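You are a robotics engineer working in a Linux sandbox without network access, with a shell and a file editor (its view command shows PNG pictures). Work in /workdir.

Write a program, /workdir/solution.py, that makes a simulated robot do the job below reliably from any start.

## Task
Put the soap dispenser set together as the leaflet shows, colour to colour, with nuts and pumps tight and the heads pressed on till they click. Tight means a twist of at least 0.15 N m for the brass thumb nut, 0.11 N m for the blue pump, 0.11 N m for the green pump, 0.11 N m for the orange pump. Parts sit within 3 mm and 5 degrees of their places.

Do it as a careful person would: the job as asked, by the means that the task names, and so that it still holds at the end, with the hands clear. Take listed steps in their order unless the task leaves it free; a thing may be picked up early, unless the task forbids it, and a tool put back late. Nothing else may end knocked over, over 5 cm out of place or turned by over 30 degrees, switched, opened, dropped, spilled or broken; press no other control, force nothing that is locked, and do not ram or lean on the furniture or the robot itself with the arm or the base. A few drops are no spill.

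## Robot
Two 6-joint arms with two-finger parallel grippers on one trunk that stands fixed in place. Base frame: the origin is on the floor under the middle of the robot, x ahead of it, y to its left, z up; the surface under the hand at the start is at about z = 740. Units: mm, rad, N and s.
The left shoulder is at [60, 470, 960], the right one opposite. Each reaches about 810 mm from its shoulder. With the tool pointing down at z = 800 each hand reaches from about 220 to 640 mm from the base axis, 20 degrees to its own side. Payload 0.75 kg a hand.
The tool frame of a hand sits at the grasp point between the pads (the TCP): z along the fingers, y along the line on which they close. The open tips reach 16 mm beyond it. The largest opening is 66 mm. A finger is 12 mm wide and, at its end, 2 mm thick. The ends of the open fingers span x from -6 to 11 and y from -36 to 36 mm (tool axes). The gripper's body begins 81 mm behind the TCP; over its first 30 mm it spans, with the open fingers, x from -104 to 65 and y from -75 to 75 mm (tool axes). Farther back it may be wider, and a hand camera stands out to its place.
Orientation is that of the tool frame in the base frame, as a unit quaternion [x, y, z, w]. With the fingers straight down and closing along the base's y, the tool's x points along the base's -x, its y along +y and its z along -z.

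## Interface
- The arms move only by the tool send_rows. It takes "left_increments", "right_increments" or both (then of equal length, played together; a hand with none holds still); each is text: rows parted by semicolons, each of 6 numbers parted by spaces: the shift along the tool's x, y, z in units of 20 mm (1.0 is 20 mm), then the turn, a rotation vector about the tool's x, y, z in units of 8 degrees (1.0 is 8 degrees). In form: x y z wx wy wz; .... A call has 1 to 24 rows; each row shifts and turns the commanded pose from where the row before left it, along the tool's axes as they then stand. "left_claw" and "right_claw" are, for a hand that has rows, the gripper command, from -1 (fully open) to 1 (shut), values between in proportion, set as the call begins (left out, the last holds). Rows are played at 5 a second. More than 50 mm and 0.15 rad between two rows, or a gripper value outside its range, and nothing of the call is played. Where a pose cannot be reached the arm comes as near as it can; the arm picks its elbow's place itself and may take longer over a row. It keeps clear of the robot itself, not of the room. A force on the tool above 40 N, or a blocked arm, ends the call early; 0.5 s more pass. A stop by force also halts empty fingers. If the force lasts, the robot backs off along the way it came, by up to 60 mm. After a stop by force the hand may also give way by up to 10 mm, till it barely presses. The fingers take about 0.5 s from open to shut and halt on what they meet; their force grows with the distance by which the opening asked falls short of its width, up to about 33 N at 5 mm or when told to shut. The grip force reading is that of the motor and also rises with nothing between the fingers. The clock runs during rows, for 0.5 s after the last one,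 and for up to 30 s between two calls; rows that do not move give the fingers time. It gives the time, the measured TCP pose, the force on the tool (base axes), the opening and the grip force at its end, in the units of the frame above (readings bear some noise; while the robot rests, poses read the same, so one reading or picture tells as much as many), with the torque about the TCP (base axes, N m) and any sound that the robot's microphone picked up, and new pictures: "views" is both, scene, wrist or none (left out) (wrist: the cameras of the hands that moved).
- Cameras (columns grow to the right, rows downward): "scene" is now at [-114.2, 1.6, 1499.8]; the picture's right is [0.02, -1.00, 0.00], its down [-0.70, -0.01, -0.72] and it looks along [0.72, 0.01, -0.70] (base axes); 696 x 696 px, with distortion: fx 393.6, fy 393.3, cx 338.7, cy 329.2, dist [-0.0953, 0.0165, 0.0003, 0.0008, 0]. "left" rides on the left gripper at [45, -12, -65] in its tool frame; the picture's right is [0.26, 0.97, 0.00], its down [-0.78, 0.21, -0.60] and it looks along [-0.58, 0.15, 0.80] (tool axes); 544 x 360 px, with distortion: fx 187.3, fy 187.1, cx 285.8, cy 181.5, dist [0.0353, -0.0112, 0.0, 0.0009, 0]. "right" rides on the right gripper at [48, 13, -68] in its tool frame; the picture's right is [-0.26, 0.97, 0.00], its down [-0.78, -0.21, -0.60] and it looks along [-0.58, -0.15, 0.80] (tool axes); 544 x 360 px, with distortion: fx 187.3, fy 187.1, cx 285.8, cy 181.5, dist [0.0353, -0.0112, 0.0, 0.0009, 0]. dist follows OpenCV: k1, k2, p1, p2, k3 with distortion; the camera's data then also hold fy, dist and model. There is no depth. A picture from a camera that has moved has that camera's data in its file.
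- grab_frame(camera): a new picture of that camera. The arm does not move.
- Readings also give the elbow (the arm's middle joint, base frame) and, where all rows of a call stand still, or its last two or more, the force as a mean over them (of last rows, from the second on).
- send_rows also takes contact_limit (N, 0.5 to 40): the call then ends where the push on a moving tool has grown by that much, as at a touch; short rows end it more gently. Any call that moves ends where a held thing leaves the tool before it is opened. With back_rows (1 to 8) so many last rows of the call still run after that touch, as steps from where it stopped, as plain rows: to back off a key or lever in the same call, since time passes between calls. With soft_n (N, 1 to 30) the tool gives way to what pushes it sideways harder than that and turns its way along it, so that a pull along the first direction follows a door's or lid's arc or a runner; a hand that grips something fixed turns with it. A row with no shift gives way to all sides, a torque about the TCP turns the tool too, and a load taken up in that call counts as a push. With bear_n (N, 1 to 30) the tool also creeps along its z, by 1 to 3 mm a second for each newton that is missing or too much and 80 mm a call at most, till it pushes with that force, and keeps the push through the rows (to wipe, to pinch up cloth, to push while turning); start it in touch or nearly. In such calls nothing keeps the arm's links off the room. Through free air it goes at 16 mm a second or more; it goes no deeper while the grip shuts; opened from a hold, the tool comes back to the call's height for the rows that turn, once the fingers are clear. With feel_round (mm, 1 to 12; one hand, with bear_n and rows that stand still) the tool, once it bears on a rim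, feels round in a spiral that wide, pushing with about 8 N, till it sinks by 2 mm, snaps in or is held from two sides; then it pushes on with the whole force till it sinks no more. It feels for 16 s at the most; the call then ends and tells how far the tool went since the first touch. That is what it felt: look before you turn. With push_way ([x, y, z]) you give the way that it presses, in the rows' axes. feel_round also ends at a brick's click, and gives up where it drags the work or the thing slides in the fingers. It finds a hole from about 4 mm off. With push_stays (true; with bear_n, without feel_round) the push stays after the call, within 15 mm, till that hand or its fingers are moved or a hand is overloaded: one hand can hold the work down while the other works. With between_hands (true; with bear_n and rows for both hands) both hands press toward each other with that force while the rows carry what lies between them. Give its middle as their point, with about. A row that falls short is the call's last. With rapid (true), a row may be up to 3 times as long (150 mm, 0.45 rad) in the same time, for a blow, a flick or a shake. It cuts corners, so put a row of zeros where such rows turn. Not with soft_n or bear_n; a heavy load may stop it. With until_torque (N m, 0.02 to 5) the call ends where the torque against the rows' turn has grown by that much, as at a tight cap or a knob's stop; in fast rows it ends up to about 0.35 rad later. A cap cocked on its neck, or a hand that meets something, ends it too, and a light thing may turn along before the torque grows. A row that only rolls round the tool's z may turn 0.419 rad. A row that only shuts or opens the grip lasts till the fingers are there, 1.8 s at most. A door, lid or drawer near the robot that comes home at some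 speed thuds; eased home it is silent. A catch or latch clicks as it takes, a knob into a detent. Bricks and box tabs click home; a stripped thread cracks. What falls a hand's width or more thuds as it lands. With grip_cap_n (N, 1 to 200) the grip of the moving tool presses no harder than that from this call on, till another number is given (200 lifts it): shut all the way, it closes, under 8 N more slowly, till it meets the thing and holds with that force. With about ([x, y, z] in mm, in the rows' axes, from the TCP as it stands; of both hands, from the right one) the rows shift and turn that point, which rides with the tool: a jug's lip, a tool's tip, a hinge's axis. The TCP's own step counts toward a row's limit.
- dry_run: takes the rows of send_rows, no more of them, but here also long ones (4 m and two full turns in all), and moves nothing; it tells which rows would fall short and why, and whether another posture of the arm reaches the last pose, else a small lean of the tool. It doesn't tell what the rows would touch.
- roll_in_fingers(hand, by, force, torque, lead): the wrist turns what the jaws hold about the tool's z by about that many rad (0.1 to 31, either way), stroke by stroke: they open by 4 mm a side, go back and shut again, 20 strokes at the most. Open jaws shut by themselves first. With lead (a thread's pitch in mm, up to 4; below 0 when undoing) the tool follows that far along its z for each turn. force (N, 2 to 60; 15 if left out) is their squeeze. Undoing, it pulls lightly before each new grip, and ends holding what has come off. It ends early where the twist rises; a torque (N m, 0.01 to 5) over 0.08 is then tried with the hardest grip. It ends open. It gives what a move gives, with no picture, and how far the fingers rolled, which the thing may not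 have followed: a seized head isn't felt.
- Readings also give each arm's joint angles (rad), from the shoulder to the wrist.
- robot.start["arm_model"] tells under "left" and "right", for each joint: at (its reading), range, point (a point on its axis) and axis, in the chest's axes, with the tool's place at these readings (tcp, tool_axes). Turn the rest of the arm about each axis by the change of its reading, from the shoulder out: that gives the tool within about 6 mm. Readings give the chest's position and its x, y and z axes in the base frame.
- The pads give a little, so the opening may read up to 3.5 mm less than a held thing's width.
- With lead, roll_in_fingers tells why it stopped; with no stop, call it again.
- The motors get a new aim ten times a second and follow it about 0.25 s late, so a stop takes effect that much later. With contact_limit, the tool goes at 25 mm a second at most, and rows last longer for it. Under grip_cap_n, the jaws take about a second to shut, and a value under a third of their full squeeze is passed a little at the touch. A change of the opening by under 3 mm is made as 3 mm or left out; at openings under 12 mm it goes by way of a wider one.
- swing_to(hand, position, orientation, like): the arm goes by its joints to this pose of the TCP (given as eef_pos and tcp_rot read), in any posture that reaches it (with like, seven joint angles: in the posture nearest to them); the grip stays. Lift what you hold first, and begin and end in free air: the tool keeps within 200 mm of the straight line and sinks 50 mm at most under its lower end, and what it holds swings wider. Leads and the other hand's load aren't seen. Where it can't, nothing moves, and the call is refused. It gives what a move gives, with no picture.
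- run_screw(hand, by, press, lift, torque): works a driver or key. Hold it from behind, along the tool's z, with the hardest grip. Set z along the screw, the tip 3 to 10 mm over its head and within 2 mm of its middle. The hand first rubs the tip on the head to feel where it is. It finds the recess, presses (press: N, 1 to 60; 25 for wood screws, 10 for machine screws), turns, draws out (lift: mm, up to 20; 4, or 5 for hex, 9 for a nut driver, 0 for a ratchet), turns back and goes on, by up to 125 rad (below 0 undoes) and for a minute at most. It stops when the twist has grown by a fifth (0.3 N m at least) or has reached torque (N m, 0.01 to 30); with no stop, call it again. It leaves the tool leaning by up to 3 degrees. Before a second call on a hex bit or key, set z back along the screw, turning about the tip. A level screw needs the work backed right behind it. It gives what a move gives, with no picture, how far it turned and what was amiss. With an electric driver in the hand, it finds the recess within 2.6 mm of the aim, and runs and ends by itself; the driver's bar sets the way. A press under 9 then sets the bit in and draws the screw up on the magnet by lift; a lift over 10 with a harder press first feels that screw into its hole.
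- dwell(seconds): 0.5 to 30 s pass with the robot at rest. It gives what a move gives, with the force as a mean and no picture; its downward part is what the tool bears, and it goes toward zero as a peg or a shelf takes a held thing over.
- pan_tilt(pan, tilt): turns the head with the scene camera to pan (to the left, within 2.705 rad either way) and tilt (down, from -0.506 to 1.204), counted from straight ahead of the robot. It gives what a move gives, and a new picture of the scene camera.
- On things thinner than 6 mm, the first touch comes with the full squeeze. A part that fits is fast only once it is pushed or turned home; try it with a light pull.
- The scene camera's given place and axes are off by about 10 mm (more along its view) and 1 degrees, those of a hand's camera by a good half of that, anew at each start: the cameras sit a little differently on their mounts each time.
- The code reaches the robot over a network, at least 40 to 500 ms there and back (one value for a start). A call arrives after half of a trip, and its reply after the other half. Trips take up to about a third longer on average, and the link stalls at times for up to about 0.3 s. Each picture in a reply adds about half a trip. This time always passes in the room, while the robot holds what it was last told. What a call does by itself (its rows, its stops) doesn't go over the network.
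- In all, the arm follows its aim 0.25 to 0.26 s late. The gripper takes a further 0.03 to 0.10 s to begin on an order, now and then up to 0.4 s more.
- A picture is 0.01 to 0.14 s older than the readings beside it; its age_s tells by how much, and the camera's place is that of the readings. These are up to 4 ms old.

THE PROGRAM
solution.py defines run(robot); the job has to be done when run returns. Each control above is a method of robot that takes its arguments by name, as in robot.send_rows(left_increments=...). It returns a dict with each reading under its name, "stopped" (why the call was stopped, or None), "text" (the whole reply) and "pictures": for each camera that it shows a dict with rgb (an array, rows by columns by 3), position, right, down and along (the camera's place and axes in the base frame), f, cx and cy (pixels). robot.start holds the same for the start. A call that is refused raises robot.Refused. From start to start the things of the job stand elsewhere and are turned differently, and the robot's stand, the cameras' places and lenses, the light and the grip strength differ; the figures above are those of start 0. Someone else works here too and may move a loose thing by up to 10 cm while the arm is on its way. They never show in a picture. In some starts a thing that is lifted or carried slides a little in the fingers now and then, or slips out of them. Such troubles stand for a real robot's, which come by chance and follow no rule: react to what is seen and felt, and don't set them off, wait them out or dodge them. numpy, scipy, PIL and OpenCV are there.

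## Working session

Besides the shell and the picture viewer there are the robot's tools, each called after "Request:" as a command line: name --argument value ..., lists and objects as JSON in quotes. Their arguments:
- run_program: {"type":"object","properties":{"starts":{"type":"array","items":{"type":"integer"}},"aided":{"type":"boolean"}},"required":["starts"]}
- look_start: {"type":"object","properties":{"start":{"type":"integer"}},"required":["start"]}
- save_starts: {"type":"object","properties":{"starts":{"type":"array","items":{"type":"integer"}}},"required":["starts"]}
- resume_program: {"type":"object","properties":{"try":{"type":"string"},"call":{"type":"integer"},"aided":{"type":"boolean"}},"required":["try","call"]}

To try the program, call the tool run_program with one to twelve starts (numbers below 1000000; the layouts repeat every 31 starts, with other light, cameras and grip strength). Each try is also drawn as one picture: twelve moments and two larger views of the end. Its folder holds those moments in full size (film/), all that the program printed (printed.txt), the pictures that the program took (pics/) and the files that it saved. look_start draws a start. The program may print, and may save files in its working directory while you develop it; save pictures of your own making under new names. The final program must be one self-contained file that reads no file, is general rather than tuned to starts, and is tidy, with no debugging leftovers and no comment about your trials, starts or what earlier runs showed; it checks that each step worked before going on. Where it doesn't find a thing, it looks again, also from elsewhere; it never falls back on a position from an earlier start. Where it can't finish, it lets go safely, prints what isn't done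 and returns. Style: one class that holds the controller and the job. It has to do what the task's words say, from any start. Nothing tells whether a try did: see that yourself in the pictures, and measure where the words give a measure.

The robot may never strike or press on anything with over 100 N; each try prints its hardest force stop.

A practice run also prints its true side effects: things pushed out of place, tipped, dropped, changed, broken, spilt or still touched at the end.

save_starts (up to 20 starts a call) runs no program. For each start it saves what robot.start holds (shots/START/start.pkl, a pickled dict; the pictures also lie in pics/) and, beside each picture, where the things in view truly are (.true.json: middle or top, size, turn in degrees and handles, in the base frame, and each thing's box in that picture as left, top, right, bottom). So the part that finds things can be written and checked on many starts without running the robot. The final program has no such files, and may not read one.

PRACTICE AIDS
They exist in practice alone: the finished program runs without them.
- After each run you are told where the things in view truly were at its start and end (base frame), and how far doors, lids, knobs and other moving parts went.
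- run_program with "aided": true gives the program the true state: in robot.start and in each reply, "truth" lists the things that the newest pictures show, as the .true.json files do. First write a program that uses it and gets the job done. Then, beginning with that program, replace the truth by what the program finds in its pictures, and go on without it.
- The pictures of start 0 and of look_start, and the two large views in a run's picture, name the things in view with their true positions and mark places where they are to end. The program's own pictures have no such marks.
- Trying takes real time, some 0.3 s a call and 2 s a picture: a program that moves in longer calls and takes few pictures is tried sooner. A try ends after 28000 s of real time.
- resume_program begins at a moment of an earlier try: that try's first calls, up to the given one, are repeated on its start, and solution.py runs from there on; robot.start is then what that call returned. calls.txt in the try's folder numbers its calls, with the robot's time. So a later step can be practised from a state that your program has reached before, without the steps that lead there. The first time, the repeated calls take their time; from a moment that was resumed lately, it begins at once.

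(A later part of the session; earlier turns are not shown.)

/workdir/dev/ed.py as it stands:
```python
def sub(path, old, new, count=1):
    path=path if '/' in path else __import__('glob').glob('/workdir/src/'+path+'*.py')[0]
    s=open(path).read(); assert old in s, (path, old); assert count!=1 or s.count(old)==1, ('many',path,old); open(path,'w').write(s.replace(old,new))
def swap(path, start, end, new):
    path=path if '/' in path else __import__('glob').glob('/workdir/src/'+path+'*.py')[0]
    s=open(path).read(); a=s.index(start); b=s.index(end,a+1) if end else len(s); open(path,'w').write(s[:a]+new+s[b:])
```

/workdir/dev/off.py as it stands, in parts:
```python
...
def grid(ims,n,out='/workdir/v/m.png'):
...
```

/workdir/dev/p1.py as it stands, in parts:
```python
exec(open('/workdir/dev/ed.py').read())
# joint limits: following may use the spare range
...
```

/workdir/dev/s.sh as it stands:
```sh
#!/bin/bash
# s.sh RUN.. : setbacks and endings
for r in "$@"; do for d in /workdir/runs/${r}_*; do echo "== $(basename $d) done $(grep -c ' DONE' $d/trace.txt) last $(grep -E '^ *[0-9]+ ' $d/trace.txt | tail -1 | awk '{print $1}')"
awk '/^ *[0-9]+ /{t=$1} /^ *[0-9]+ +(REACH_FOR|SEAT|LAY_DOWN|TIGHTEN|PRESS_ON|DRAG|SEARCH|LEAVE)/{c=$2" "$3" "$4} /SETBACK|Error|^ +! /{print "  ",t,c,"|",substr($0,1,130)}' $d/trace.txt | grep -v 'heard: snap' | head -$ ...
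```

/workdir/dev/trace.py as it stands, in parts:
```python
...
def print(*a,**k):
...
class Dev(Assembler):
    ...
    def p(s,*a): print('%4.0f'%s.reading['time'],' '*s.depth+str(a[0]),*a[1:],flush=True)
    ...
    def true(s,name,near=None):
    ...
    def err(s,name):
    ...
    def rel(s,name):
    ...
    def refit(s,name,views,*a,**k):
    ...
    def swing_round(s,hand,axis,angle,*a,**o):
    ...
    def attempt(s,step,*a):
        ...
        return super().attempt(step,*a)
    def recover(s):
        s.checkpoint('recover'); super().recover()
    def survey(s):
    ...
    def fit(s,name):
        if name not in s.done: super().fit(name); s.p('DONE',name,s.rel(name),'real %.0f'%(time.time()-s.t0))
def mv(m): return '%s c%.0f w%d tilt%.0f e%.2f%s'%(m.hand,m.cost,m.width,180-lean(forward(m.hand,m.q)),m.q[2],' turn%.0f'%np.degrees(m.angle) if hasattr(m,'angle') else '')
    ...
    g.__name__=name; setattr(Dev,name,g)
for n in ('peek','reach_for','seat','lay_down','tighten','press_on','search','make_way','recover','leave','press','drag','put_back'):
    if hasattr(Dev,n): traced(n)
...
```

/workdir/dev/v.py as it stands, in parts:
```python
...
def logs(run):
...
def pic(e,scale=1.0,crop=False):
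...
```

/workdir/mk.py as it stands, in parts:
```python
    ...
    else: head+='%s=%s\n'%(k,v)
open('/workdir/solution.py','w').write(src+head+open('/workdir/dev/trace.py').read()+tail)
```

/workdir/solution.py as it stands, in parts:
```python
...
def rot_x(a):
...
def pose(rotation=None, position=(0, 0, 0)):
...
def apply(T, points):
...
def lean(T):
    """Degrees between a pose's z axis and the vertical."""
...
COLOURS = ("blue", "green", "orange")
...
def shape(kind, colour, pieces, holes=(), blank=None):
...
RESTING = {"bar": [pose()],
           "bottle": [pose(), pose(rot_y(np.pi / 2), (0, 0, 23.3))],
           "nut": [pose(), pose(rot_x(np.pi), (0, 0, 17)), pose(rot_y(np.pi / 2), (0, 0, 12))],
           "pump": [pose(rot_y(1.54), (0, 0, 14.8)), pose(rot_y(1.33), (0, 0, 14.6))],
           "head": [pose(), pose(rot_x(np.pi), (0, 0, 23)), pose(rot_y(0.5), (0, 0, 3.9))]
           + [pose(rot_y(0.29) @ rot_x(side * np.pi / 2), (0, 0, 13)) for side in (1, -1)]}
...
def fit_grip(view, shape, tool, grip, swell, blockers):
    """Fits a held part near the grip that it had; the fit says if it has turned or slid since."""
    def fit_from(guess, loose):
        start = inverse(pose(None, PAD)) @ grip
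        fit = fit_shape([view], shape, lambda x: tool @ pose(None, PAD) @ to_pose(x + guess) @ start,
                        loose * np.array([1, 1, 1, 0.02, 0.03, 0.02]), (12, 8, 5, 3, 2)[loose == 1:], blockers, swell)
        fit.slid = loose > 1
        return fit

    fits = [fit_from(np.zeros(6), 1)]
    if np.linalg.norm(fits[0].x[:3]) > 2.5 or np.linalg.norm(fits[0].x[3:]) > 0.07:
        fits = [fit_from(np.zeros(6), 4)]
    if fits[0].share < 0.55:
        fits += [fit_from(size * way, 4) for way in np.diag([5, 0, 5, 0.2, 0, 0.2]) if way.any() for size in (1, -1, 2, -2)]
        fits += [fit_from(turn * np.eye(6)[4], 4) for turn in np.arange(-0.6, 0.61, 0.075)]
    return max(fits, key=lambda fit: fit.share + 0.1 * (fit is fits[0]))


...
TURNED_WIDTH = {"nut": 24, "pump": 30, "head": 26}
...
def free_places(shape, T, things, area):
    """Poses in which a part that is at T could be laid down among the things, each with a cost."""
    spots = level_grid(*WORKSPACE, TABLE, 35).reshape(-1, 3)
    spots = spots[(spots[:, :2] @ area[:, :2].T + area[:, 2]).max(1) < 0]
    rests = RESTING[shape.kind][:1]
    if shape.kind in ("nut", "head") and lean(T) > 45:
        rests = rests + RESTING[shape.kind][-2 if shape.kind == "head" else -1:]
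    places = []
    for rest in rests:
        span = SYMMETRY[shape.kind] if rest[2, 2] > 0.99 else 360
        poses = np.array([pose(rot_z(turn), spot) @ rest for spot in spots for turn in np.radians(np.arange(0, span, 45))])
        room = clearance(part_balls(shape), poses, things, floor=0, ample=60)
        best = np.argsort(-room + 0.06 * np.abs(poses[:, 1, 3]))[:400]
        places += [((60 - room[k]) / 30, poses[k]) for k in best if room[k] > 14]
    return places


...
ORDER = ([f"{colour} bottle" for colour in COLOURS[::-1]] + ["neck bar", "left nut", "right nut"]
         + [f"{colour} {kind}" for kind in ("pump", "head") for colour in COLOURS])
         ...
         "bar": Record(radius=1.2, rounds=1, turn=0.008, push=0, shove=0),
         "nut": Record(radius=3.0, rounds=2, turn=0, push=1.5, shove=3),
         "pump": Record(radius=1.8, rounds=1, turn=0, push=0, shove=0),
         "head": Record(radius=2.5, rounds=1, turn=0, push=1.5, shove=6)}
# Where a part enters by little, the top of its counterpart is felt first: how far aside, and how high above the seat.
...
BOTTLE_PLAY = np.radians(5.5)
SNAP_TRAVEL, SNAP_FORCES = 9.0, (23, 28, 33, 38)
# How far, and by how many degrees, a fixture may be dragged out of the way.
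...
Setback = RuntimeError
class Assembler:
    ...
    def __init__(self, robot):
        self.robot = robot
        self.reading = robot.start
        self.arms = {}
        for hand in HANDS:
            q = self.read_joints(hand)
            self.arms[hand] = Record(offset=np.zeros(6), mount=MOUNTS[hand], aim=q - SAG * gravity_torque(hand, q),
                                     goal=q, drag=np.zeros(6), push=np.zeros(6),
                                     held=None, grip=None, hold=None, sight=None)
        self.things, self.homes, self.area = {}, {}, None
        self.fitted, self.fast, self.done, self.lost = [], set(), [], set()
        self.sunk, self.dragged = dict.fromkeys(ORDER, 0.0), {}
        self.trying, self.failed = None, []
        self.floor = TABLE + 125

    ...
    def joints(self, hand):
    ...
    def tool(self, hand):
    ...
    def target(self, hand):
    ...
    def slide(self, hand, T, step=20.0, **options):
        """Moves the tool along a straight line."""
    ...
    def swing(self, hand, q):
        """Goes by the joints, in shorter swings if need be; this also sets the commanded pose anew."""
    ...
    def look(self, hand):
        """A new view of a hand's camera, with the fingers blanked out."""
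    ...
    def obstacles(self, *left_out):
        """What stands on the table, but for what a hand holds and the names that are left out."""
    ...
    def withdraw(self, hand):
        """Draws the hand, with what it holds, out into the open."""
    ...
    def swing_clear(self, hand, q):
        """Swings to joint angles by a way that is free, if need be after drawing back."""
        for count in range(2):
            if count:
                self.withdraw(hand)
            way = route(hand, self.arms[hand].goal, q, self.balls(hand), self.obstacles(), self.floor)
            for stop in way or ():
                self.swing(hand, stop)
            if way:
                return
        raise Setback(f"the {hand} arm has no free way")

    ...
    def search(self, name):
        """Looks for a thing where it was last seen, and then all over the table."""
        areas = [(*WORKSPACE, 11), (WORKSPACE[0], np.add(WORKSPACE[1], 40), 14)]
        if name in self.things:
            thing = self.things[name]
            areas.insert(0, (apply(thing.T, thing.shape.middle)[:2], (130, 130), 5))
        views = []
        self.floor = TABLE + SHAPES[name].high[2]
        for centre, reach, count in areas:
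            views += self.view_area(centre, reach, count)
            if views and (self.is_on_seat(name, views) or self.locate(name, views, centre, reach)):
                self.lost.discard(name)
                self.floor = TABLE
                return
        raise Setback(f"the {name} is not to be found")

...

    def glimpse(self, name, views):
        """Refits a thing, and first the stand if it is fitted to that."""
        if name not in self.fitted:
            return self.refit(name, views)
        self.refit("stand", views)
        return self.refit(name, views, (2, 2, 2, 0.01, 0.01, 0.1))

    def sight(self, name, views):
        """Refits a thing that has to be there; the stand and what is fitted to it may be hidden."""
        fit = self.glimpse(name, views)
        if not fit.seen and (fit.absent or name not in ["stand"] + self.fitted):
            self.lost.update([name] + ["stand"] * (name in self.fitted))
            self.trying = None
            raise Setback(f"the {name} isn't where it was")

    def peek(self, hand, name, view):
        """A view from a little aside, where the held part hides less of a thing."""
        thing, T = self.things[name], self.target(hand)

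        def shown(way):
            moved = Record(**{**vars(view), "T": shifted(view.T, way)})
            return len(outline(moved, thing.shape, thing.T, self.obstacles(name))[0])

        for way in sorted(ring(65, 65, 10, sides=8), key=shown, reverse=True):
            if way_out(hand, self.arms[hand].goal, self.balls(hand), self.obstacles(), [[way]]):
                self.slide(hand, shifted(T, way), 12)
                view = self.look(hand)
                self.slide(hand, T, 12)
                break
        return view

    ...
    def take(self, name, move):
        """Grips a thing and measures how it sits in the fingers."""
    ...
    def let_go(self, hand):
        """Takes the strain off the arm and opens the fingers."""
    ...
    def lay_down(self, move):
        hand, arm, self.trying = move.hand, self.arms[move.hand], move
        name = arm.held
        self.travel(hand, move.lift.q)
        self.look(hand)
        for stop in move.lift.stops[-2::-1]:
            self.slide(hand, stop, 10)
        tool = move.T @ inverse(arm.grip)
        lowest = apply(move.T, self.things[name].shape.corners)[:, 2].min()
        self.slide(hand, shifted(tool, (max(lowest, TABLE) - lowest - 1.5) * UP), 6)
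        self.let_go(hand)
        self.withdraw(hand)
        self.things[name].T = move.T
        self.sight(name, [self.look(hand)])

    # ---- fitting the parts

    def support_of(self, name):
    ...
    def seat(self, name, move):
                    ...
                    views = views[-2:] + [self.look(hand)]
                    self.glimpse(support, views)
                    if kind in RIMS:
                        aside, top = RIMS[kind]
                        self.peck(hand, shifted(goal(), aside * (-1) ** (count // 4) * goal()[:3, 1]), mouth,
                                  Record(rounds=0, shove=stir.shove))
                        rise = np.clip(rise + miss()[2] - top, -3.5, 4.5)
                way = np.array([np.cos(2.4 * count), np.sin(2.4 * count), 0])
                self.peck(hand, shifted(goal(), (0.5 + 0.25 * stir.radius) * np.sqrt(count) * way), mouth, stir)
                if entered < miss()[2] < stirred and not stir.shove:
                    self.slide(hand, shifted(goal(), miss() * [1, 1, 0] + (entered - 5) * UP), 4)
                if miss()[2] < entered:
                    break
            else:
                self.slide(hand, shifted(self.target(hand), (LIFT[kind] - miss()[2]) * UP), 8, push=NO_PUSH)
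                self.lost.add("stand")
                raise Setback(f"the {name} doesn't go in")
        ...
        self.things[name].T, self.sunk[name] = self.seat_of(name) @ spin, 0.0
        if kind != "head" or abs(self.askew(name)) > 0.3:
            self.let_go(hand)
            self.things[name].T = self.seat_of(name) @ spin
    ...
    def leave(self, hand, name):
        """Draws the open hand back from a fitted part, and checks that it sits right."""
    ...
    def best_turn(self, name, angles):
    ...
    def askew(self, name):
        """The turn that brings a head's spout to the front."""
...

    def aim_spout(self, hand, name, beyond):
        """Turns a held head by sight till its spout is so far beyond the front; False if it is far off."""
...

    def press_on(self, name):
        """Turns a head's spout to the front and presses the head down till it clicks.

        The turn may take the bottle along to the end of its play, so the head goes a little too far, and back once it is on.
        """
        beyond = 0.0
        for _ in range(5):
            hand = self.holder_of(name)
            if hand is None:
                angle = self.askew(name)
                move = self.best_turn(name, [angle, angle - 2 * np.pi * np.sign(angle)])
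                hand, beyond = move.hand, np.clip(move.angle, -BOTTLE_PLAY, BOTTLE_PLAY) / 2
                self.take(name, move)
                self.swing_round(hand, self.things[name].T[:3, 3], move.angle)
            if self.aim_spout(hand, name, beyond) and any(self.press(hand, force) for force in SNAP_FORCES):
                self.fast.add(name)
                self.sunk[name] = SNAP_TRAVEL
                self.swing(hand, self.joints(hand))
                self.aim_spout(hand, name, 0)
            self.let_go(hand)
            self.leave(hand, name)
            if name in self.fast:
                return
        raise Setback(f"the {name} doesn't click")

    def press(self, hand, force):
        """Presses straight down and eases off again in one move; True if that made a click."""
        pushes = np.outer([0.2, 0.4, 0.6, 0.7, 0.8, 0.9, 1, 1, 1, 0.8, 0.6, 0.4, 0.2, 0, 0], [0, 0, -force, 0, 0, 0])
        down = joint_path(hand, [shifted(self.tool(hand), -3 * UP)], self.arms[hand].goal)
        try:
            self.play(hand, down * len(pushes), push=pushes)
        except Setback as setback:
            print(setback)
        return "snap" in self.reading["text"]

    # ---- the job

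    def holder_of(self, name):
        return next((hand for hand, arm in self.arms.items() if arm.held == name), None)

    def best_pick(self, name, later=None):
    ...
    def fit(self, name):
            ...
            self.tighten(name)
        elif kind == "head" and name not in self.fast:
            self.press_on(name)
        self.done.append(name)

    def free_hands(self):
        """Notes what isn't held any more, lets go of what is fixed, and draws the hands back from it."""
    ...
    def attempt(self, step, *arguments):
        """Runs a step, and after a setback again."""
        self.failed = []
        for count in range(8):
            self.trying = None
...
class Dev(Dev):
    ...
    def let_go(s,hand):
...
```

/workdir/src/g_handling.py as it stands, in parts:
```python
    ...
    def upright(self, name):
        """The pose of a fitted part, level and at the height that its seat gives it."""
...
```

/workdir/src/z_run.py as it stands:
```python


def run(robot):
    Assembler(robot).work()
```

```bash
cd /workdir; N=6 dev/s.sh 050; for s in 6 33 32 38; do echo == $s; awk '/SEAT .* head/{n=1} n' runs/050_start$s/trace.txt | grep -E "peck|turn|after|PRESS|snap|SEAT|DONE|SETB" | cut -c1-140 | sed 's/  */ /g'| head -32; done
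```

```text
== 050_start32 done 3 last 1137
== 050_start33 done 3 last 1098
   572 SEAT left nut |      ! heard: thud
   624 LEAVE left left | SETBACK the left nut doesn't seem to sit right
== 050_start37 done 1 last 2140
   690 LEAVE left left | SETBACK the left nut doesn't seem to sit right
   938 SEARCH left nut | SETBACK the left nut is not to be found
   1137 SEARCH left nut | SETBACK the left nut is not to be found
   1336 SEARCH left nut | SETBACK the left nut is not to be found
   1538 SEARCH left nut | SETBACK the left nut is not to be found
   1739 SEARCH left nut | SETBACK the left nut is not to be found
== 050_start38 done 3 last 918
   582 LEAVE left left | SETBACK the left nut doesn't seem to sit right
   646 REACH_FOR green pump | SETBACK there is no room to take the green pump that way
== 050_start6 done 3 last 1244
   571 SEAT left nut |      ! heard: thud
   626 LEAVE left left | SETBACK the left nut doesn't seem to sit right
   724 LAY_DOWN left c7 | SETBACK the left nut isn't where it was
   934 REACH_FOR green pump | SETBACK the green pump isn't where it was
   1154 PRESS_ON green head | SETBACK the right arm stopped: stopped in row 8 (right hand): the force on the tool passed its limit at 40 N (the readings are fro
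   1156 PRESS_ON green head | SETBACK the right arm stopped: stopped in row 6 (right hand): the force on the tool passed its limit at 40 N (the readings are fro
== 050_start9 done 1 last 2035
   617 LEAVE left left | SETBACK the left nut doesn't seem to sit right
   851 SEARCH left nut | SETBACK the left nut is not to be found
   1050 SEARCH left nut | SETBACK the left nut is not to be found
   1249 SEARCH left nut | SETBACK the left nut is not to be found
   1448 SEARCH left nut | SETBACK the left nut is not to be found
   1647 SEARCH left nut | SETBACK the left nut is not to be found
== 6
1125 SEAT green head right c4 w26 tilt16 e0.66
1136 peck [-3.8 4.5 3.4]
1140 peck [-0.3 0.1 1.4]
1144 peck [-1. 0.1 -0.2]
1145 PRESS_ON green head
1146 PRESS right 23
1150 PRESS right 28
1154 PRESS right 33
SETBACK the right arm stopped: stopped in row 8 (right hand): the force on the tool passed its limit at 40 N (the readings are from after th
1156 PRESS right 38
SETBACK the right arm stopped: stopped in row 6 (right hand): the force on the tool passed its limit at 40 N (the readings are from after th
1165 REACH_FOR green head left c3 w26 tilt30 e0.95 turn3
1184 turn 3/3 gap 24.7/32 [-12. -0.8 160. ] yaw 0.0 tilt 6 stand [465.0, 1.0] -89.0 -88.0
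1186 turn 2/2 gap 24.7/33 [-12. -1.8 160. ] yaw 2.0 tilt 6 stand [465.0, 1.0] -89.0 -85.0
1187 PRESS left 23
1191 PRESS left 28
 ! heard: snap
1198 turn -1/-1 gap 24.7/33 [-12. -0.8 153. ] yaw 1.0 tilt 5 stand [465.0, 1.0] -89.0 -87.0
1206 DONE green head [-11. 0.2 153. ] yaw 0.0 tilt 4 stand [465.0, 1.0] -89.0 real 1110
1206 REACH_FOR green head left c3 w26 tilt30 e1.02 turn-57
1225 turn -11/-11 0.09 gap 24.4/33 [-11. 1.2 153. ] yaw -11.0 tilt 4 stand [465.0, 1.0] -89.0 -95.0
1226 after [-11. 1.2 153. ] yaw -11.0 tilt 4 stand [465.0, 1.0] -89.0 pump 22.0 bottle -94.0
1231 turn -17/-17 0.09 gap 24.4/33 [-10.9 5.2 154. ] yaw -28.0 tilt 4 stand [465.0, 1.0] -89.0 -95.0
1232 after [-10.9 5.2 154. ] yaw -28.0 tilt 4 stand [465.0, 1.0] -89.0 pump 22.0 bottle -95.0
1236 turn 11/11 0.09 gap 24.4/33 [-10.9 3.2 154. ] yaw -17.0 tilt 4 stand [465.0, 1.0] -89.0 -84.0
1237 after [-10.9 3.2 154. ] yaw -17.0 tilt 4 stand [465.0, 1.0] -89.0 pump 33.0 bottle -84.0
1243 turn 17/17 0.09 gap 24.4/32 [-13. -1.8 154. ] yaw 0.0 tilt 4 stand [465.0, 1.0] -89.0 -83.0
1244 after [-12. -1.8 154. ] yaw 0.0 tilt 4 stand [465.0, 1.0] -89.0 pump 33.0 bottle -83.0
== 33
1032 SEAT orange head left c2 w26 tilt42 e0.91
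1041 peck [0.2 5.7 1.3]
1044 peck [-1.1 0.6 -1.4]
1046 PRESS_ON orange head
1046 PRESS left 23
1050 PRESS left 28
 ! heard: snap
1063 DONE orange head [-11. 0.3 154. ] yaw -1.0 tilt 2 stand [463.0, 54.0] -88.0 real 981
1063 REACH_FOR orange head left c4 w26 tilt40 e0.97 turn-57
1078 turn -11/-11 0.09 gap 24.4/33 [-10.9 2.3 154. ] yaw -12.0 tilt 2 stand [463.0, 54.0] -88.0 -94.0
1079 after [-10.9 2.3 154. ] yaw -12.0 tilt 2 stand [463.0, 54.0] -88.0 pump 90.0 bottle -94.0
1085 turn -17/-17 0.09 gap 24.4/32 [-10.8 5.3 154. ] yaw -29.0 tilt 2 stand [463.0, 54.0] -88.0 -94.0
1086 after [-10.8 5.3 154. ] yaw -29.0 tilt 2 stand [463.0, 54.0] -88.0 pump 90.0 bottle -94.0
1090 turn 11/11 0.09 gap 24.4/33 [-11.9 3.4 154. ] yaw -18.0 tilt 1 stand [463.0, 54.0] -88.0 -83.0
1091 after [-11.9 3.4 154. ] yaw -18.0 tilt 1 stand [463.0, 54.0] -88.0 pump 101.0 bottle -83.0
1097 turn 17/17 0.09 gap 24.4/34 [-12. -0.6 154. ] yaw -1.0 tilt 2 stand [463.0, 54.0] -88.0 -83.0
1098 after [-12. -0.6 154. ] yaw -1.0 tilt 2 stand [463.0, 54.0] -88.0 pump 102.0 bottle -83.0
== 32
1034 SEAT green head left c1 w26 tilt11 e1.13
1044 peck [1. 5.9 1.6]
1048 peck [-0.6 0.2 1.5]
1052 peck [-0.4 1.1 -1.3]
1053 PRESS_ON green head
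1054 PRESS left 23
 ! heard: snap
1069 DONE green head [-11. 0.4 153. ] yaw 0.0 tilt 3 stand [463.0, 108.0] -88.0 real 1030
1069 REACH_FOR green head left c2 w26 tilt10 e1.15 turn-57
1084 turn -11/-11 0.09 gap 24.6/33 [-10.9 2.4 153. ] yaw -11.0 tilt 2 stand [463.0, 108.0] -88.0 -94.0
1086 after [-10.9 2.4 153. ] yaw -11.0 tilt 2 stand [463.0, 108.0] -88.0 pump 17.0 bottle -94.0
1089 turn -17/-17 0.09 gap 24.6/33 [-10.8 6.4 154. ] yaw -28.0 tilt 2 stand [463.0, 108.0] -88.0 -94.0
1090 after [ -9.8 6.3 154. ] yaw -28.0 tilt 2 stand [463.0, 108.0] -88.0 pump 17.0 bottle -94.0
1094 turn 11/11 0.09 gap 24.6/33 [ -9.9 3.3 155. ] yaw -18.0 tilt 2 stand [463.0, 108.0] -88.0 -83.0
1095 after [ -9.9 3.3 155. ] yaw -18.0 tilt 2 stand [463.0, 108.0] -88.0 pump 27.0 bottle -83.0
1100 turn 17/17 0.09 gap 24.6/34 [-11. -0.6 156. ] yaw -1.0 tilt 2 stand [463.0, 108.0] -88.0 -82.0
1101 after [-11. -0.6 156. ] yaw -1.0 tilt 2 stand [463.0, 108.0] -88.0 pump 28.0 bottle -82.0
== 38
 854 SEAT green head right c2 w26 tilt52 e1.09
 867 peck [-3. 6.6 3.7]
 871 peck [-0.7 -0.8 1.8]
 874 peck [-1.3 -0.2 1.1]
 876 PRESS_ON green head
 876 PRESS right 23
 ! heard: snap
 888 DONE green head [-12. -0.2 153. ] yaw 1.0 tilt 1 stand [458.0, 76.0] -86.0 real 868
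 888 REACH_FOR green head left c2 w26 tilt10 e1.01 turn-57
 904 turn -11/-11 0.09 gap 24.3/33 [-11.8 2.8 153. ] yaw -10.0 tilt 1 stand [458.0, 76.0] -86.0 -92.0
 905 after [-11.8 2.8 153. ] yaw -10.0 tilt 1 stand [458.0, 76.0] -86.0 pump -53.0 bottle -92.0
 908 turn -17/-17 0.09 gap 24.3/33 [-11.5 7.8 154. ] yaw -27.0 tilt 1 stand [458.0, 76.0] -86.0 -92.0
 908 after [-11.5 7.8 154. ] yaw -27.0 tilt 1 stand [458.0, 76.0] -86.0 pump -53.0 bottle -92.0
 912 turn 11/11 0.09 gap 24.3/33 [-10.8 2.8 154. ] yaw -16.0 tilt 1 stand [458.0, 76.0] -86.0 -81.0
 913 after [-10.8 2.8 154. ] yaw -16.0 tilt 1 stand [458.0, 76.0] -86.0 pump -42.0 bottle -81.0
 918 turn 17/17 0.09 gap 24.3/33 [-12. -0.2 154. ] yaw 0.0 tilt 1 stand [458.0, 76.0] -86.0 -81.0
 918 after [-12. -0.2 154. ] yaw 1.0 tilt 1 stand [458.0, 76.0] -86.0 pump -42.0 bottle -81.0
```

```bash
cd /workdir && python - <<'E'
import glob,re,numpy as np
for f in sorted(glob.glob('runs/050*/trace.txt')):
    R=[l.split() for l in open(f) if 'TRIAL' in l]
    print(f[9:16],len(R),end=' ')
    for k in range(5):
        print('|',k,*[''.join('X' if float(r[4])<3 else '.' for r in R if int(r[2])==k and r[3]==o) for o in('1.5','3.0')],end=' ')
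    print(); print('   z',' '.join(r[4] for r in R[:25]))
E
```

```text
start32 50 | 0 ...XX .XXXX | 1 ...XX ..XXX | 2 ....X ..X.X | 3 XXXXX ..XXX | 4 XXXXX ..XX. 
   z 6.3 6.3 5.4 1.5 0.4 6.3 6.3 6.3 6.5 6.3 6.3 5.0 4.8 0.2 0.5 0.6 6.8 6.8 6.6 6.5 6.4 3.1 5.1 0.4 0.4
start33 50 | 0 ...X. ..... | 1 ....X X.... | 2 ....X ..... | 3 ..... .XX.. | 4 ..... ..X.. 
   z 6.1 6.4 6.2 6.4 6.4 4.5 0.4 6.4 6.4 6.5 6.2 6.3 6.3 6.3 6.2 6.1 3.4 4.7 1.1 3.8 5.9 6.1 6.1 6.0 5.9
start37 50 | 0 XXXXX XX..X | 1 XXXXX XXXXX | 2 XXXXX XXXXX | 3 XXXXX XXXXX | 4 XXXXX XXXXX 
   z 1.6 0.3 0.2 0.2 -0.2 0.3 0.2 -0.0 0.1 0.3 0.8 -1.8 -1.9 -1.8 -1.0 2.9 -0.5 -0.1 -0.9 -1.7 2.7 -0.2 -0.3 0.0 -1.4
start38 50 | 0 .XXXX XXXXX | 1 XXXXX XXXXX | 2 XXXXX XXXXX | 3 XXXXX XXXXX | 4 XXXXX XXXXX 
   z 6.2 0.1 2.4 0.3 0.6 0.6 0.5 0.6 0.6 0.7 0.7 0.9 1.3 1.0 1.4 1.2 1.1 1.3 1.3 1.4 1.2 1.7 0.7 0.9 0.7
start6/ 50 | 0 X.... ..... | 1 X.... X.... | 2 ..... ..... | 3 X.... ..... | 4 X.... ..X.. 
   z 2.8 0.5 4.9 0.3 0.4 6.0 2.9 6.3 5.0 6.3 6.2 5.5 6.3 5.9 6.2 6.1 6.1 6.0 6.2 6.1 6.0 6.4 6.0 6.2 6.1
start9/ 50 | 0 ...X. ..... | 1 ..... ..... | 2 ..... X.... | 3 ..... ..... | 4 ....X ..XX. 
   z 6.1 6.2 6.2 6.3 6.0 5.9 6.2 2.4 6.3 6.2 6.2 6.2 6.2 6.1 6.0 6.2 6.0 6.1 5.7 5.9 6.1 6.0 6.0 6.1 5.8
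```

```bash
cd /workdir
for s in 6 9 32 33 37 38; do awk '/ SEAT left nut/{n++} n==1&&/ SEAT/{printf "%s %s %s: ", $5,$8,$9} n==1&&/peck/{printf "%s ", substr($0,index($0,"["))} /TRIAL/{exit}' runs/050_start$s/trace.txt| sed 's/  */ /g'; echo; done; awk '/REACH_FOR green head/{n=1} n' runs/050_start6/trace.txt | cut -c1-125 | sed 's/  */ /g' | grep -v "refit stand\|SETB" | head -40; grep TRIAL runs/050_start9/trace.txt | head -22 | cut -c12- | sed 's/  */ /g' | paste - -
```

```text
left tilt32 e1.80: [3.9 3.7 6.2] [-1.7 1.4 0.6] 
left tilt11 e1.75: [3.4 3.7 5. ] [-0.2 0.4 1.1] 
left tilt12 e1.70: [2.4 5. 5. ] [-0.3 -0. 2.5] [-0.7 -0.3 3.1] [-0.1 -0.7 1. ] 
left tilt12 e1.60: [2.8 5.2 5.1] [-0. -0.2 1.3] 
left tilt54 e1.09: [-5.3 3.6 1.7] [-0.2 -0.4 1.7] [-1.8 -0.8 1.6] [-2.3 -5.4 0.6] [0.5 0.4 1.8] [ 1.6 -1.9 1.4] [-3.4 -1.8 1.3] [ 0.1 -5.5 0.5] [-1.9 0. 1.6] [-4.4 -3.7 -4.1] 
left tilt11 e1.58: [2.5 4.4 4.9] [ 0.8 -0.2 1.3] 
1103 REACH_FOR green head right c4 w26 tilt30 e2.65
1115 refit green head 0.87/0.4 d [-4.4 -9.4 -0.4] err [2.7 2.4 3.4] l0/29
1117 refit green head 0.67/0.4 d [ 0.1 0.3 -0.1] err [3.2 2.5 3.3] l0/29
1117 refit peg board 0.89/-1.3 d [ 2. -2.6 0.2] err [3.2 4.3 0.2] l0/0
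1122 grip 0.70/0.1 gap 25.2 d [-1.4 0.1 -1.2] [ 6. -14. -1.] err [4.4 4.9 2.5] l15/29
1125 grip 0.73/0.4 gap 25.2 d [ 0.5 0.1 -0.5] [-0. -1. 0.] err [3.6 4. 2. ] l16/29
1125 SEAT green head right c4 w26 tilt16 e0.66
1131 grip 0.68/0.5 gap 25.2 d [ 0.4 -0. 0.3] [-0. -1. 0.] err [3. 7.7 2.3] l2/13
1131 refit green pump 0.45/0.1 d [-1.2 -1.2 0. ] err [ 1.7 7.3 -0.4] l0/0
1134 grip 0.60/0.1 gap 25.2 d [-0.5 0. 0.2] [ 1. 1. -0.] err [2.9 7.5 1.3] l1/12
1134 refit green pump 0.46/0.3 d [ 0.2 -0.2 -0.3] err [ 1.4 7. -0.4] l0/0
1136 peck [-3.8 4.5 3.4]
1140 peck [-0.3 0.1 1.4]
1144 peck [-1. 0.1 -0.2]
1145 PRESS_ON green head
1146 grip 0.60/0.1 gap 25.2 d [-0.3 -0. 0.1] [-0. 0. -0.] err [2.8 7.4 1.7] l0/15
1146 PRESS right 23
1150 PRESS right 28
1154 PRESS right 33
1156 PRESS right 38
1160 LEAVE right green head
1165 refit green head 0.68/-0.3 d [-1.5 -0.6 4.9] err [1.8 7.6 1.7] l0/6
1165 REACH_FOR green head left c3 w26 tilt30 e0.95 turn3
1174 refit green head 0.62/-0.0 d [-0. 0.3 -1.9] err [1.8 6.3 2.5] l0/6
1177 refit green head 0.71/0.3 d [ 0.3 -0. -2.8] err [ 1.9 6.3 -0.5] l0/6
1183 grip 0.82/0.7 gap 24.7 d [-0.7 0.1 0.5] [-0. 1. 0.] err [ 1.7 6. -2.4] l1/6
1184 turn 3/3 gap 24.7/32 [-12. -0.8 160. ] yaw 0.0 tilt 6 stand [465.0, 1.0] -89.0 -88.0
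1185 grip 0.80/0.8 gap 24.7 d [-0.2 0.1 0.2] [-0. -0. 0.] err [ 1.4 5.6 -2. ] l1/6
1186 turn 2/2 gap 24.7/33 [-12. -1.8 160. ] yaw 2.0 tilt 6 stand [465.0, 1.0] -89.0 -85.0
1187 grip 0.80/0.8 gap 24.7 d [ 0. -0.1 0.1] [-0. -0. -0.] err [ 1.5 5.9 -2.3] l0/6
1187 PRESS left 23
1191 PRESS left 28
 ! heard: snap
1197 grip 0.81/0.9 gap 24.7 d [ 0.2 -0.1 -0.2] [ 0. -1. -0.] err [ 1.3 6.6 -1.8] l0/5
1198 turn -1/-1 gap 24.7/33 [-12. -0.8 153. ] yaw 1.0 tilt 5 stand [465.0, 1.0] -89.0 -87.0
1199 grip 0.82/0.9 gap 24.7 d [ 0.1 -0.1 -0.2] [ 0. 1. -0.] err [ 2. 5.8 -1.6] l1/5
1202 LEAVE left green head
1206 refit green head 0.59/0.5 d [1.4 0.7 0.2] err [ 1.9 5.9 -1.4] l0/4
1206 DONE green head [-11. 0.2 153. ] yaw 0.0 tilt 4 stand [465.0, 1.0] -89.0 real 1110
1206 REACH_FOR green head left c3 w26 tilt30 e1.02 turn-57
 0 1.5 6.1 [1.5 0. ] [ 2.2 -0.4]	 1 1.5 6.2 [1.5 0. ] [ 2.4 -1.3]
 2 1.5 6.2 [1.5 0. ] [ 1.6 -2.6]	 3 1.5 6.3 [1.5 0. ] [ 3.1 -1.1]
 4 1.5 6.0 [1.5 0. ] [ 2. -0.1]	 0 3.0 5.9 [-0.9 2.9] [0.6 3.6]
 1 3.0 6.2 [-0.9 2.9] [0.8 2.1]	 2 3.0 2.4 [-0.9 2.9] [-2.8 0.8]
 3 3.0 6.3 [-0.9 2.9] [1.4 2.5]	 4 3.0 6.2 [-0.9 2.9] [-0.1 1.8]
 0 1.5 6.2 [-1.2 -0.9] [-1. -1.6]	 1 1.5 6.2 [-1.2 -0.9] [-3. -2.2]
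 2 1.5 6.2 [-1.2 -0.9] [-2.3 -2.3]	 3 1.5 6.1 [-1.2 -0.9] [-5. -1.3]
 4 1.5 6.0 [-1.2 -0.9] [-2.1 -3.4]	 0 3.0 6.2 [ 2.4 -1.8] [ 4.2 -2.4]
 1 3.0 6.0 [ 2.4 -1.8] [ 1.5 -2.3]	 2 3.0 6.1 [ 2.4 -1.8] [ 2.8 -4.2]
 3 3.0 5.7 [ 2.4 -1.8] [ 3.9 -3.4]	 4 3.0 5.9 [ 2.4 -1.8] [ 2.5 -2.6]
 0 1.5 6.1 [0.5 1.4] [0.6 2.2]	 1 1.5 6.0 [0.5 1.4] [-1. 0.6]
```

```bash
cd /workdir && f(){ grep -B$3 -A$4 -m1 "$2" runs/$1/trace.txt | cut -c1-120 | sed 's/  */ /g'; echo; }; f 049_start33 "orange head isn't where" 7 3; f 049_start37 "blue head isn't where" 5 0; f 050_start6 "left nut isn't where" 12 7; f 050_start6 "green pump isn't where" 3 14; head -3 runs/050_start6/calls.txt; ls runs/050_start6/pics | wc -l; ls runs/050_start6/pics | tail -4
```

```text
2775 refit stand 0.83/-0.3 d [ 0.1 0.8 -1.3] err [-1.6 1.8 -0.6] l0/0
2775 refit rest 0.63/1.4 d [ 0.3 -0.1 1.5] err [-1.1 -3.3 0.7] l0/0
2781 grip 0.79/0.2 gap 24.6 d [-0.3 0.2 0. ] [-0. -0. 1.] err [-2. 0.8 -1.9] l1/0
2786 grip 0.76/-0.0 gap 24.6 d [0.2 0.1 0.2] [-0. -1. 0.] err [-1.3 0.7 -1.3] l2/0
2786 LAY_DOWN left c6 w26 tilt32 e1.30
2794 grip 0.67/0.2 gap 24.6 d [-0.4 0.1 0.5] [-0. 0. 1.] err [-0.7 0.6 -1.9] l1/2
2804 refit orange head 0.32/0.6 d [0. 0. 0.] err [-7.1 8.1 3.5] l0/29
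SETBACK the orange head isn't where it was
2804 RECOVER
2806 SEARCH orange head
2822 MAKE_WAY green head

2477 peck [-2.4 1.4 5.8]
SETBACK the blue head doesn't go in
2481 LAY_DOWN right c7 w26 tilt57 e2.33
2492 grip 0.67/0.2 gap 24.1 d [-0.1 0.4 -0.1] [ 0. -0. -0.] err [2.4 4.9 0.4] l1/1
2502 refit blue head 0.17/-0.6 d [0. 0. 0.] err [ 4. -4.8 3.5] l0/29
SETBACK the blue head isn't where it was

 690 refit left nut 0.07/0.9 d [0. 0. 0.] err [-58.7 30.2 116.1] l0/90
 690 refit left nut 0.05/-0.2 d [0. 0. 0.] err [-58.7 29.3 116.2] l0/90
 690 REACH_FOR left nut left c20 w24 tilt20 e0.71
 697 refit left nut 0.45/-0.9 d [ 1.3 1.1 -0.1] err [ 1.9 8.1 -3.5] l0/90
 699 refit left nut 0.48/-1.1 d [ 0.4 -0.2 -0.2] err [ 2.3 7.9 -3.6] l0/90
 699 refit stand 0.42/0.5 d [-1.9 -0.3 -1.5] err [-0.7 6.8 -1.3] l0/0
 699 refit right nut 0.87/-0.0 d [5.9 1.6 0.1] err [ 0.1 6.8 -1.1] l0/0
 704 grip 0.46/-1.2 gap 25.2 d [-4.1 2.8 9.1] [ -3. -31. -2.] err [-22.2 -3.6 -8.5] l30/0
 710 grip 0.56/-0.9 gap 25.2 d [ 0.5 0.2 -0. ] [-0. 0. -0.] err [ 8.9 11.3 -13.2] l30/90
 710 LAY_DOWN left c7 w24 tilt49 e1.12
 714 grip 0.44/-0.9 gap 25.2 d [ 0.1 -0.1 0.1] [0. 0. 0.] err [ 2. 7.4 -17.5] l0/108
 724 refit left nut 0.15/0.7 d [0. 0. 0.] err [ 7. 0. -3.5] l0/90
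SETBACK the left nut isn't where it was
 724 RECOVER
 726 SEARCH left nut
 744 REACH_FOR left nut left c6 w24 tilt15 e1.10
 751 refit left nut 0.77/-0.3 d [ 0.2 -0.4 -0.1] err [-0.2 5.6 -1.2] l90/90
 754 refit left nut 0.81/-0.3 d [ 0.2 -0.3 -0.2] err [-0.1 5.5 -1.4] l90/90
 754 refit blue bottle 0.00/0.0 d [0. 0. 0.] err [0.3 5.8 0.9] l0/0
 758 grip 0.44/0.0 gap 23.1 d [ 0.2 -0.8 0.3] [ 0. -1. -0.] err [-0.2 5.5 -1.6] l88/90

 906 refit stand 0.11/1.4 d [0. 0. 0.] err [1.1 6.1 0.3] l0/0
 929 turn -48/-123 0.06 gap 29.4/8 [-4. 0.1 87. ] yaw 122.0 tilt 3 stand [465.0, 1.0] -89.0 -92.0
 934 refit green pump 0.10/0.1 d [0. 0. 0.] err [-3.3 9.5 -0.7] l0/0
SETBACK the green pump isn't where it was
 934 RECOVER
 940 SEARCH stand
 985 SEARCH green pump
1029 refit stand 0.66/-0.1 d [-0.6 0. 0.5] err [1.2 6.7 0.2] l0/0
1029 refit green pump 0.64/0.2 d [ 1.6 0.1 -2.3] err [ 2.4 4.8 -2.3] l1/0
1029 TIGHTEN green pump
1029 REACH_FOR green pump left c8 w30 tilt36 e0.56 turn-142
1039 refit stand 0.85/0.2 d [ 2.1 -0.9 -1.2] err [ 3.1 5.7 -1.1] l0/0
1039 refit green pump 0.66/-0.4 d [-1.2 0.1 0.4] err [ 2.8 4.6 -0.8] l0/0
1048 turn -26/-142 0.06 gap 29.6/6 [ 1. -0. 89.] yaw 121.0 tilt 0 stand [465.0, 1.0] -89.0 -92.0
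1051 turn 3/3 gap 41.6/0 [ 1. -0. 86.] yaw 121.0 tilt 0 stand [465.0, 1.0] -89.0 -92.0
1064 turn -46/-46 0.15 gap 28.6/15 [-1. 2. 87.] yaw 109.0 tilt 2 stand [465.0, 1.0] -89.0 -96.0
1074 turn -25/-119 0.06 gap 29.9/8 [-2.9 3.1 89. ] yaw 113.0 tilt 3 stand [465.0, 1.0] -89.0 -92.0
1086 turn -13/-46 0.15 gap 29.1/19 [ 1. -0. 86.] yaw 110.0 tilt 1 stand [465.0, 1.0] -89.0 -96.0

1 1.1 s send_rows
2 2.7 s swing_to
3 4.2 s swing_to
320
635_left.json
635_left.png
638_left.json
638_left.png
```

```bash
cd /workdir && cat > dev/t31.py <<'E'
exec(open('/workdir/dev/v.py').read().split("if __name__")[0])
L=[e for e in logs('050_start6') if e['shape']=='green pump']+[e for e in logs('049_start40') if e['shape']=='blue pump'][-2:]+[e for e in logs('049_start43') if e['shape']=='blue bottle'][-1:]
print([(round(e['time']),round(e['share'],2)) for e in L])
grid([pic(e) for e in L[-4:]],2)
E
python dev/t31.py
```

```text
[(922, np.float64(0.36)), (934, np.float64(0.1)), (1654, np.float64(0.18)), (1736, np.float64(0.23))]
```

View /workdir/v/m.png

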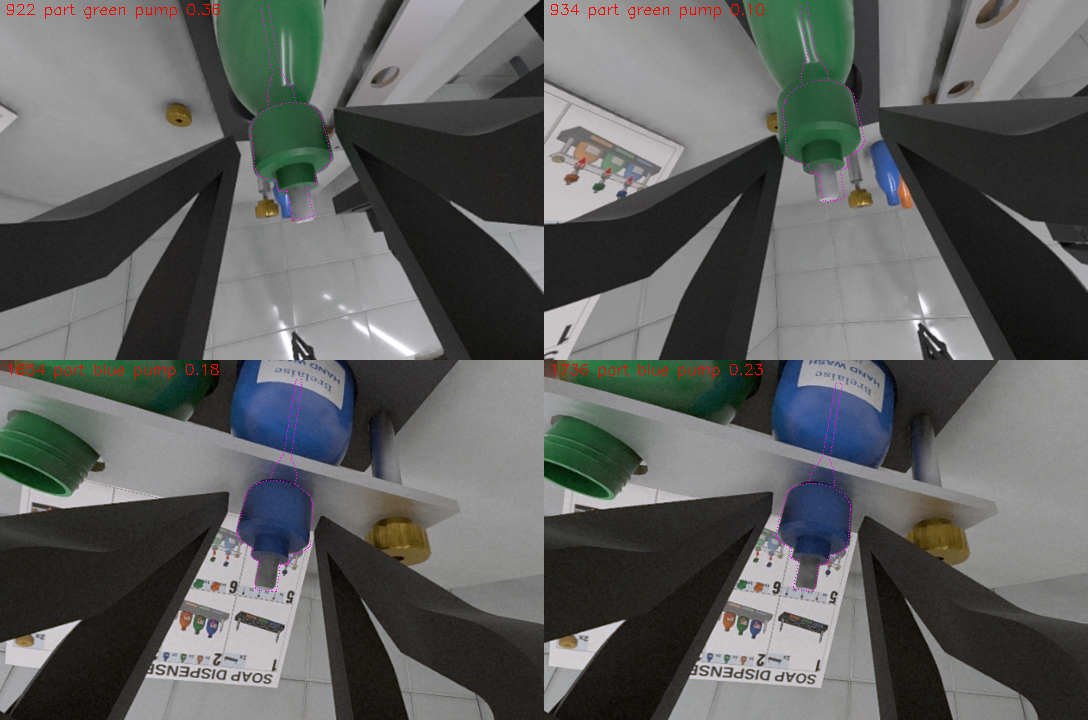

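```bash
cd /workdir && cat > dev/p2.py <<'E'
exec(open('/workdir/dev/ed.py').read())
swap('g_','    def glimpse(','    def peek(','''    def glimpse(self, name, views):
        """Refits a thing, and first the stand if it is fitted to that."""
        if name not in self.fitted:
            return self.refit(name, views)
        stand, fit = self.refit("stand", views), self.refit(name, views, (2, 2, 2, 0.01, 0.01, 0.1))
        fit.absent = stand.absent
        return fit

    def sight(self, name, views):
        """Refits a thing that has to be there. The stand may be hidden; a part that has stirred may have toppled."""
        fit = self.glimpse(name, views)
        if name in ["stand"] + self.fitted:
            there = fit.seen or not fit.absent
        else:
            stirred = name in ORDER and (fit.share < 0.55 or np.linalg.norm(fit.x[:3]) > 6)
            there = fit.seen and not (stirred and name not in self.searched)
        if not there:
            self.lost.update([name] + ["stand"] * (name in self.fitted))
            raise Setback(f"the {name} isn't as it was")

''')
sub('g_','''        self.sight(name, [self.look(hand)])
        thing.T = pose(move.T''','''        self.glimpse(name, [self.look(hand)])
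        thing.T = pose(move.T''')
sub('g_','''        self.withdraw(hand)
        self.things[name].T = move.T
        self.sight(name, [self.look(hand)])
''','''        self.things[name].T = move.T
        self.lost.add(name)
        self.withdraw(hand)
        self.search(name)
''')
sub('f_','''                self.lost.discard(name)
''','''                self.lost.discard(name)
                self.searched.add(name)
''')
sub('e_','self.sunk, self.dragged = dict.fromkeys(ORDER, 0.0), {}','self.sunk, self.dragged, self.searched = dict.fromkeys(ORDER, 0.0), {}, set()')
sub('h_','        self.failed = []\n','        self.failed, self.searched = [], set()\n')
sub('c_w','    if fits[0].share < 0.55:','    if fits[0].share < 0.55 or fits[0].slid:')
sub('e_','"nut": Record(radius=3.0, rounds=2, turn=0, push=1.5, shove=3)','"nut": Record(radius=2.5, rounds=2, turn=0, push=2.5, shove=3)')
sub('e_','"head": Record(radius=2.5, rounds=1, turn=0, push=1.5, shove=6)','"head": Record(radius=2.0, rounds=1, turn=0, push=2.5, shove=9)')
sub('e_','(23, 28, 33, 38)','(25, 30, 35, 38)')
sub('g_','(0.5 + 0.25 * stir.radius) * np.sqrt(count)','np.sqrt(count)')
sub('g_','''        if kind != "head" or abs(self.askew(name)) > 0.3:
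''','''        if kind != "head" or move.width != TURNED_WIDTH[kind] or lean(self.tool(hand)) < 115:
''')
sub('d_','''    rests = RESTING[shape.kind][:1]
''','''    rests = [RESTING[shape.kind][2 if shape.kind == "head" else 0]]
''')
swap('g_','    def aim_spout(','    def press(','''    def press_on(self, name):
        """Presses a seated head down till it clicks, in the grip that it came in or in a new one."""
        for _ in range(3):
            if not self.holder_of(name):
                self.take(name, self.best_turn(name, [0.2, -0.2]))
            hand = self.holder_of(name)
            if any(self.press(hand, force) for force in SNAP_FORCES):
                self.fast.add(name)
                self.sunk[name] = SNAP_TRAVEL
                return self.swing(hand, self.joints(hand))
            self.let_go(hand)
            self.leave(hand, name)
        raise Setback(f"the {name} doesn't click")

    def face_front(self, name):
        """Turns a head's spout to the front. The bottle goes along as far as its play, so the head goes that far beyond."""
        for _ in range(7):
            hand, along = self.holder_of(name), 0.0
            if hand is None:
                angle = self.askew(name)
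                if abs(angle) < np.radians(3):
                    return
                ways = [way + np.sign(way) * BOTTLE_PLAY for way in (angle, angle - 2 * np.pi * np.sign(angle))]
                move = self.best_turn(name, ways)
                self.take(name, move)
                hand, along = move.hand, self.swing_round(move.hand, self.things[name].T[:3, 3], move.angle)
            self.refit("stand", [self.look(hand)])
            if abs(self.askew(name)) < 0.3:
                beyond = BOTTLE_PLAY * np.sign(self.askew(name) + np.clip(along, -BOTTLE_PLAY, BOTTLE_PLAY) * 1.5)
                for _ in range(3):
                    if abs(self.askew(name) + beyond) > np.radians(1):
                        self.swing_round(hand, self.things[name].T[:3, 3], self.askew(name) + beyond)
                        self.refit("stand", [self.look(hand)])
                self.swing_round(hand, self.things[name].T[:3, 3], self.askew(name), 0.03)
                self.look(hand)
            self.let_go(hand)
            self.leave(hand, name)
        raise Setback(f"the {name} doesn't face the front")

''')
sub('h_','''        elif kind == "head" and name not in self.fast:
            self.press_on(name)
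''','''        if kind == "head" and name not in self.fast:
            self.press_on(name)
        if kind == "head":
            self.face_front(name)
''')
sub('dev/trace.py',"'press_on','search'","'press_on','face_front','search'")
sub('dev/trace.py',"""    def recover(s):
""","""    def search(s,name):
        try: super().search(name)
        except Setback as e:
            s.nf=getattr(s,'nf',0)+('to be found' in str(e))
            if s.nf>1: print(e); raise Stop
            raise
        s.p('found',name,s.err(name))
    def recover(s):
""")
sub('dev/trace.py',"""s.p('DONE',name,s.rel(name),""","""s.p('DONE',name,s.rel(name),'bottle',(s.true(name.split()[0]+' bottle') or {}).get('yaw',''),""")
E
python dev/p2.py
cat > dev/x2.py <<'E'

class Dev(Dev):
    def assemble(s):
        s.attempt(s.survey)
        c=COLOURS[int(s.homes['stand'][0,3])%3]
        s.attempt(s.fit,c+' bottle')
        s.attempt(s.fit,'neck bar')
        s.attempt(s.fit,c+' pump')
        n=c+' head'
        s.attempt(s.set_aside,n,s.obstacles(n))
        s.attempt(s.fit,n); s.subject=n
        m=s.best_turn(n,[-.3]); s.take(n,m); h=m.hand; T0=s.target(h); c0=apply(s.things[n].T,(0,0,8))
        for ax in(0,1):
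          for a in(.14,0,-.14,0):
            v=np.zeros(3); v[ax]=a; R=Rotation.from_rotvec(v).as_matrix()
            s.slide(h,pose(R,c0-R@c0)@T0,5); s.look(h); s.p('tilted',ax,a,s.rel(n),'pump',s.true(c+' pump')['tilt'])
        R=rot_x(.14); s.slide(h,pose(R,c0-R@c0)@T0,5)
        s.let_go(h); s.withdraw(h); s.look(h); s.p('tilted free',s.rel(n),'pump',s.true(c+' pump')['tilt'])
E
./mk.py TRIES=6 SHOTS="('head',)" with=dev/x2.py && python -c "exec(open('solution.py').read())"
```

```text
(no output)
```

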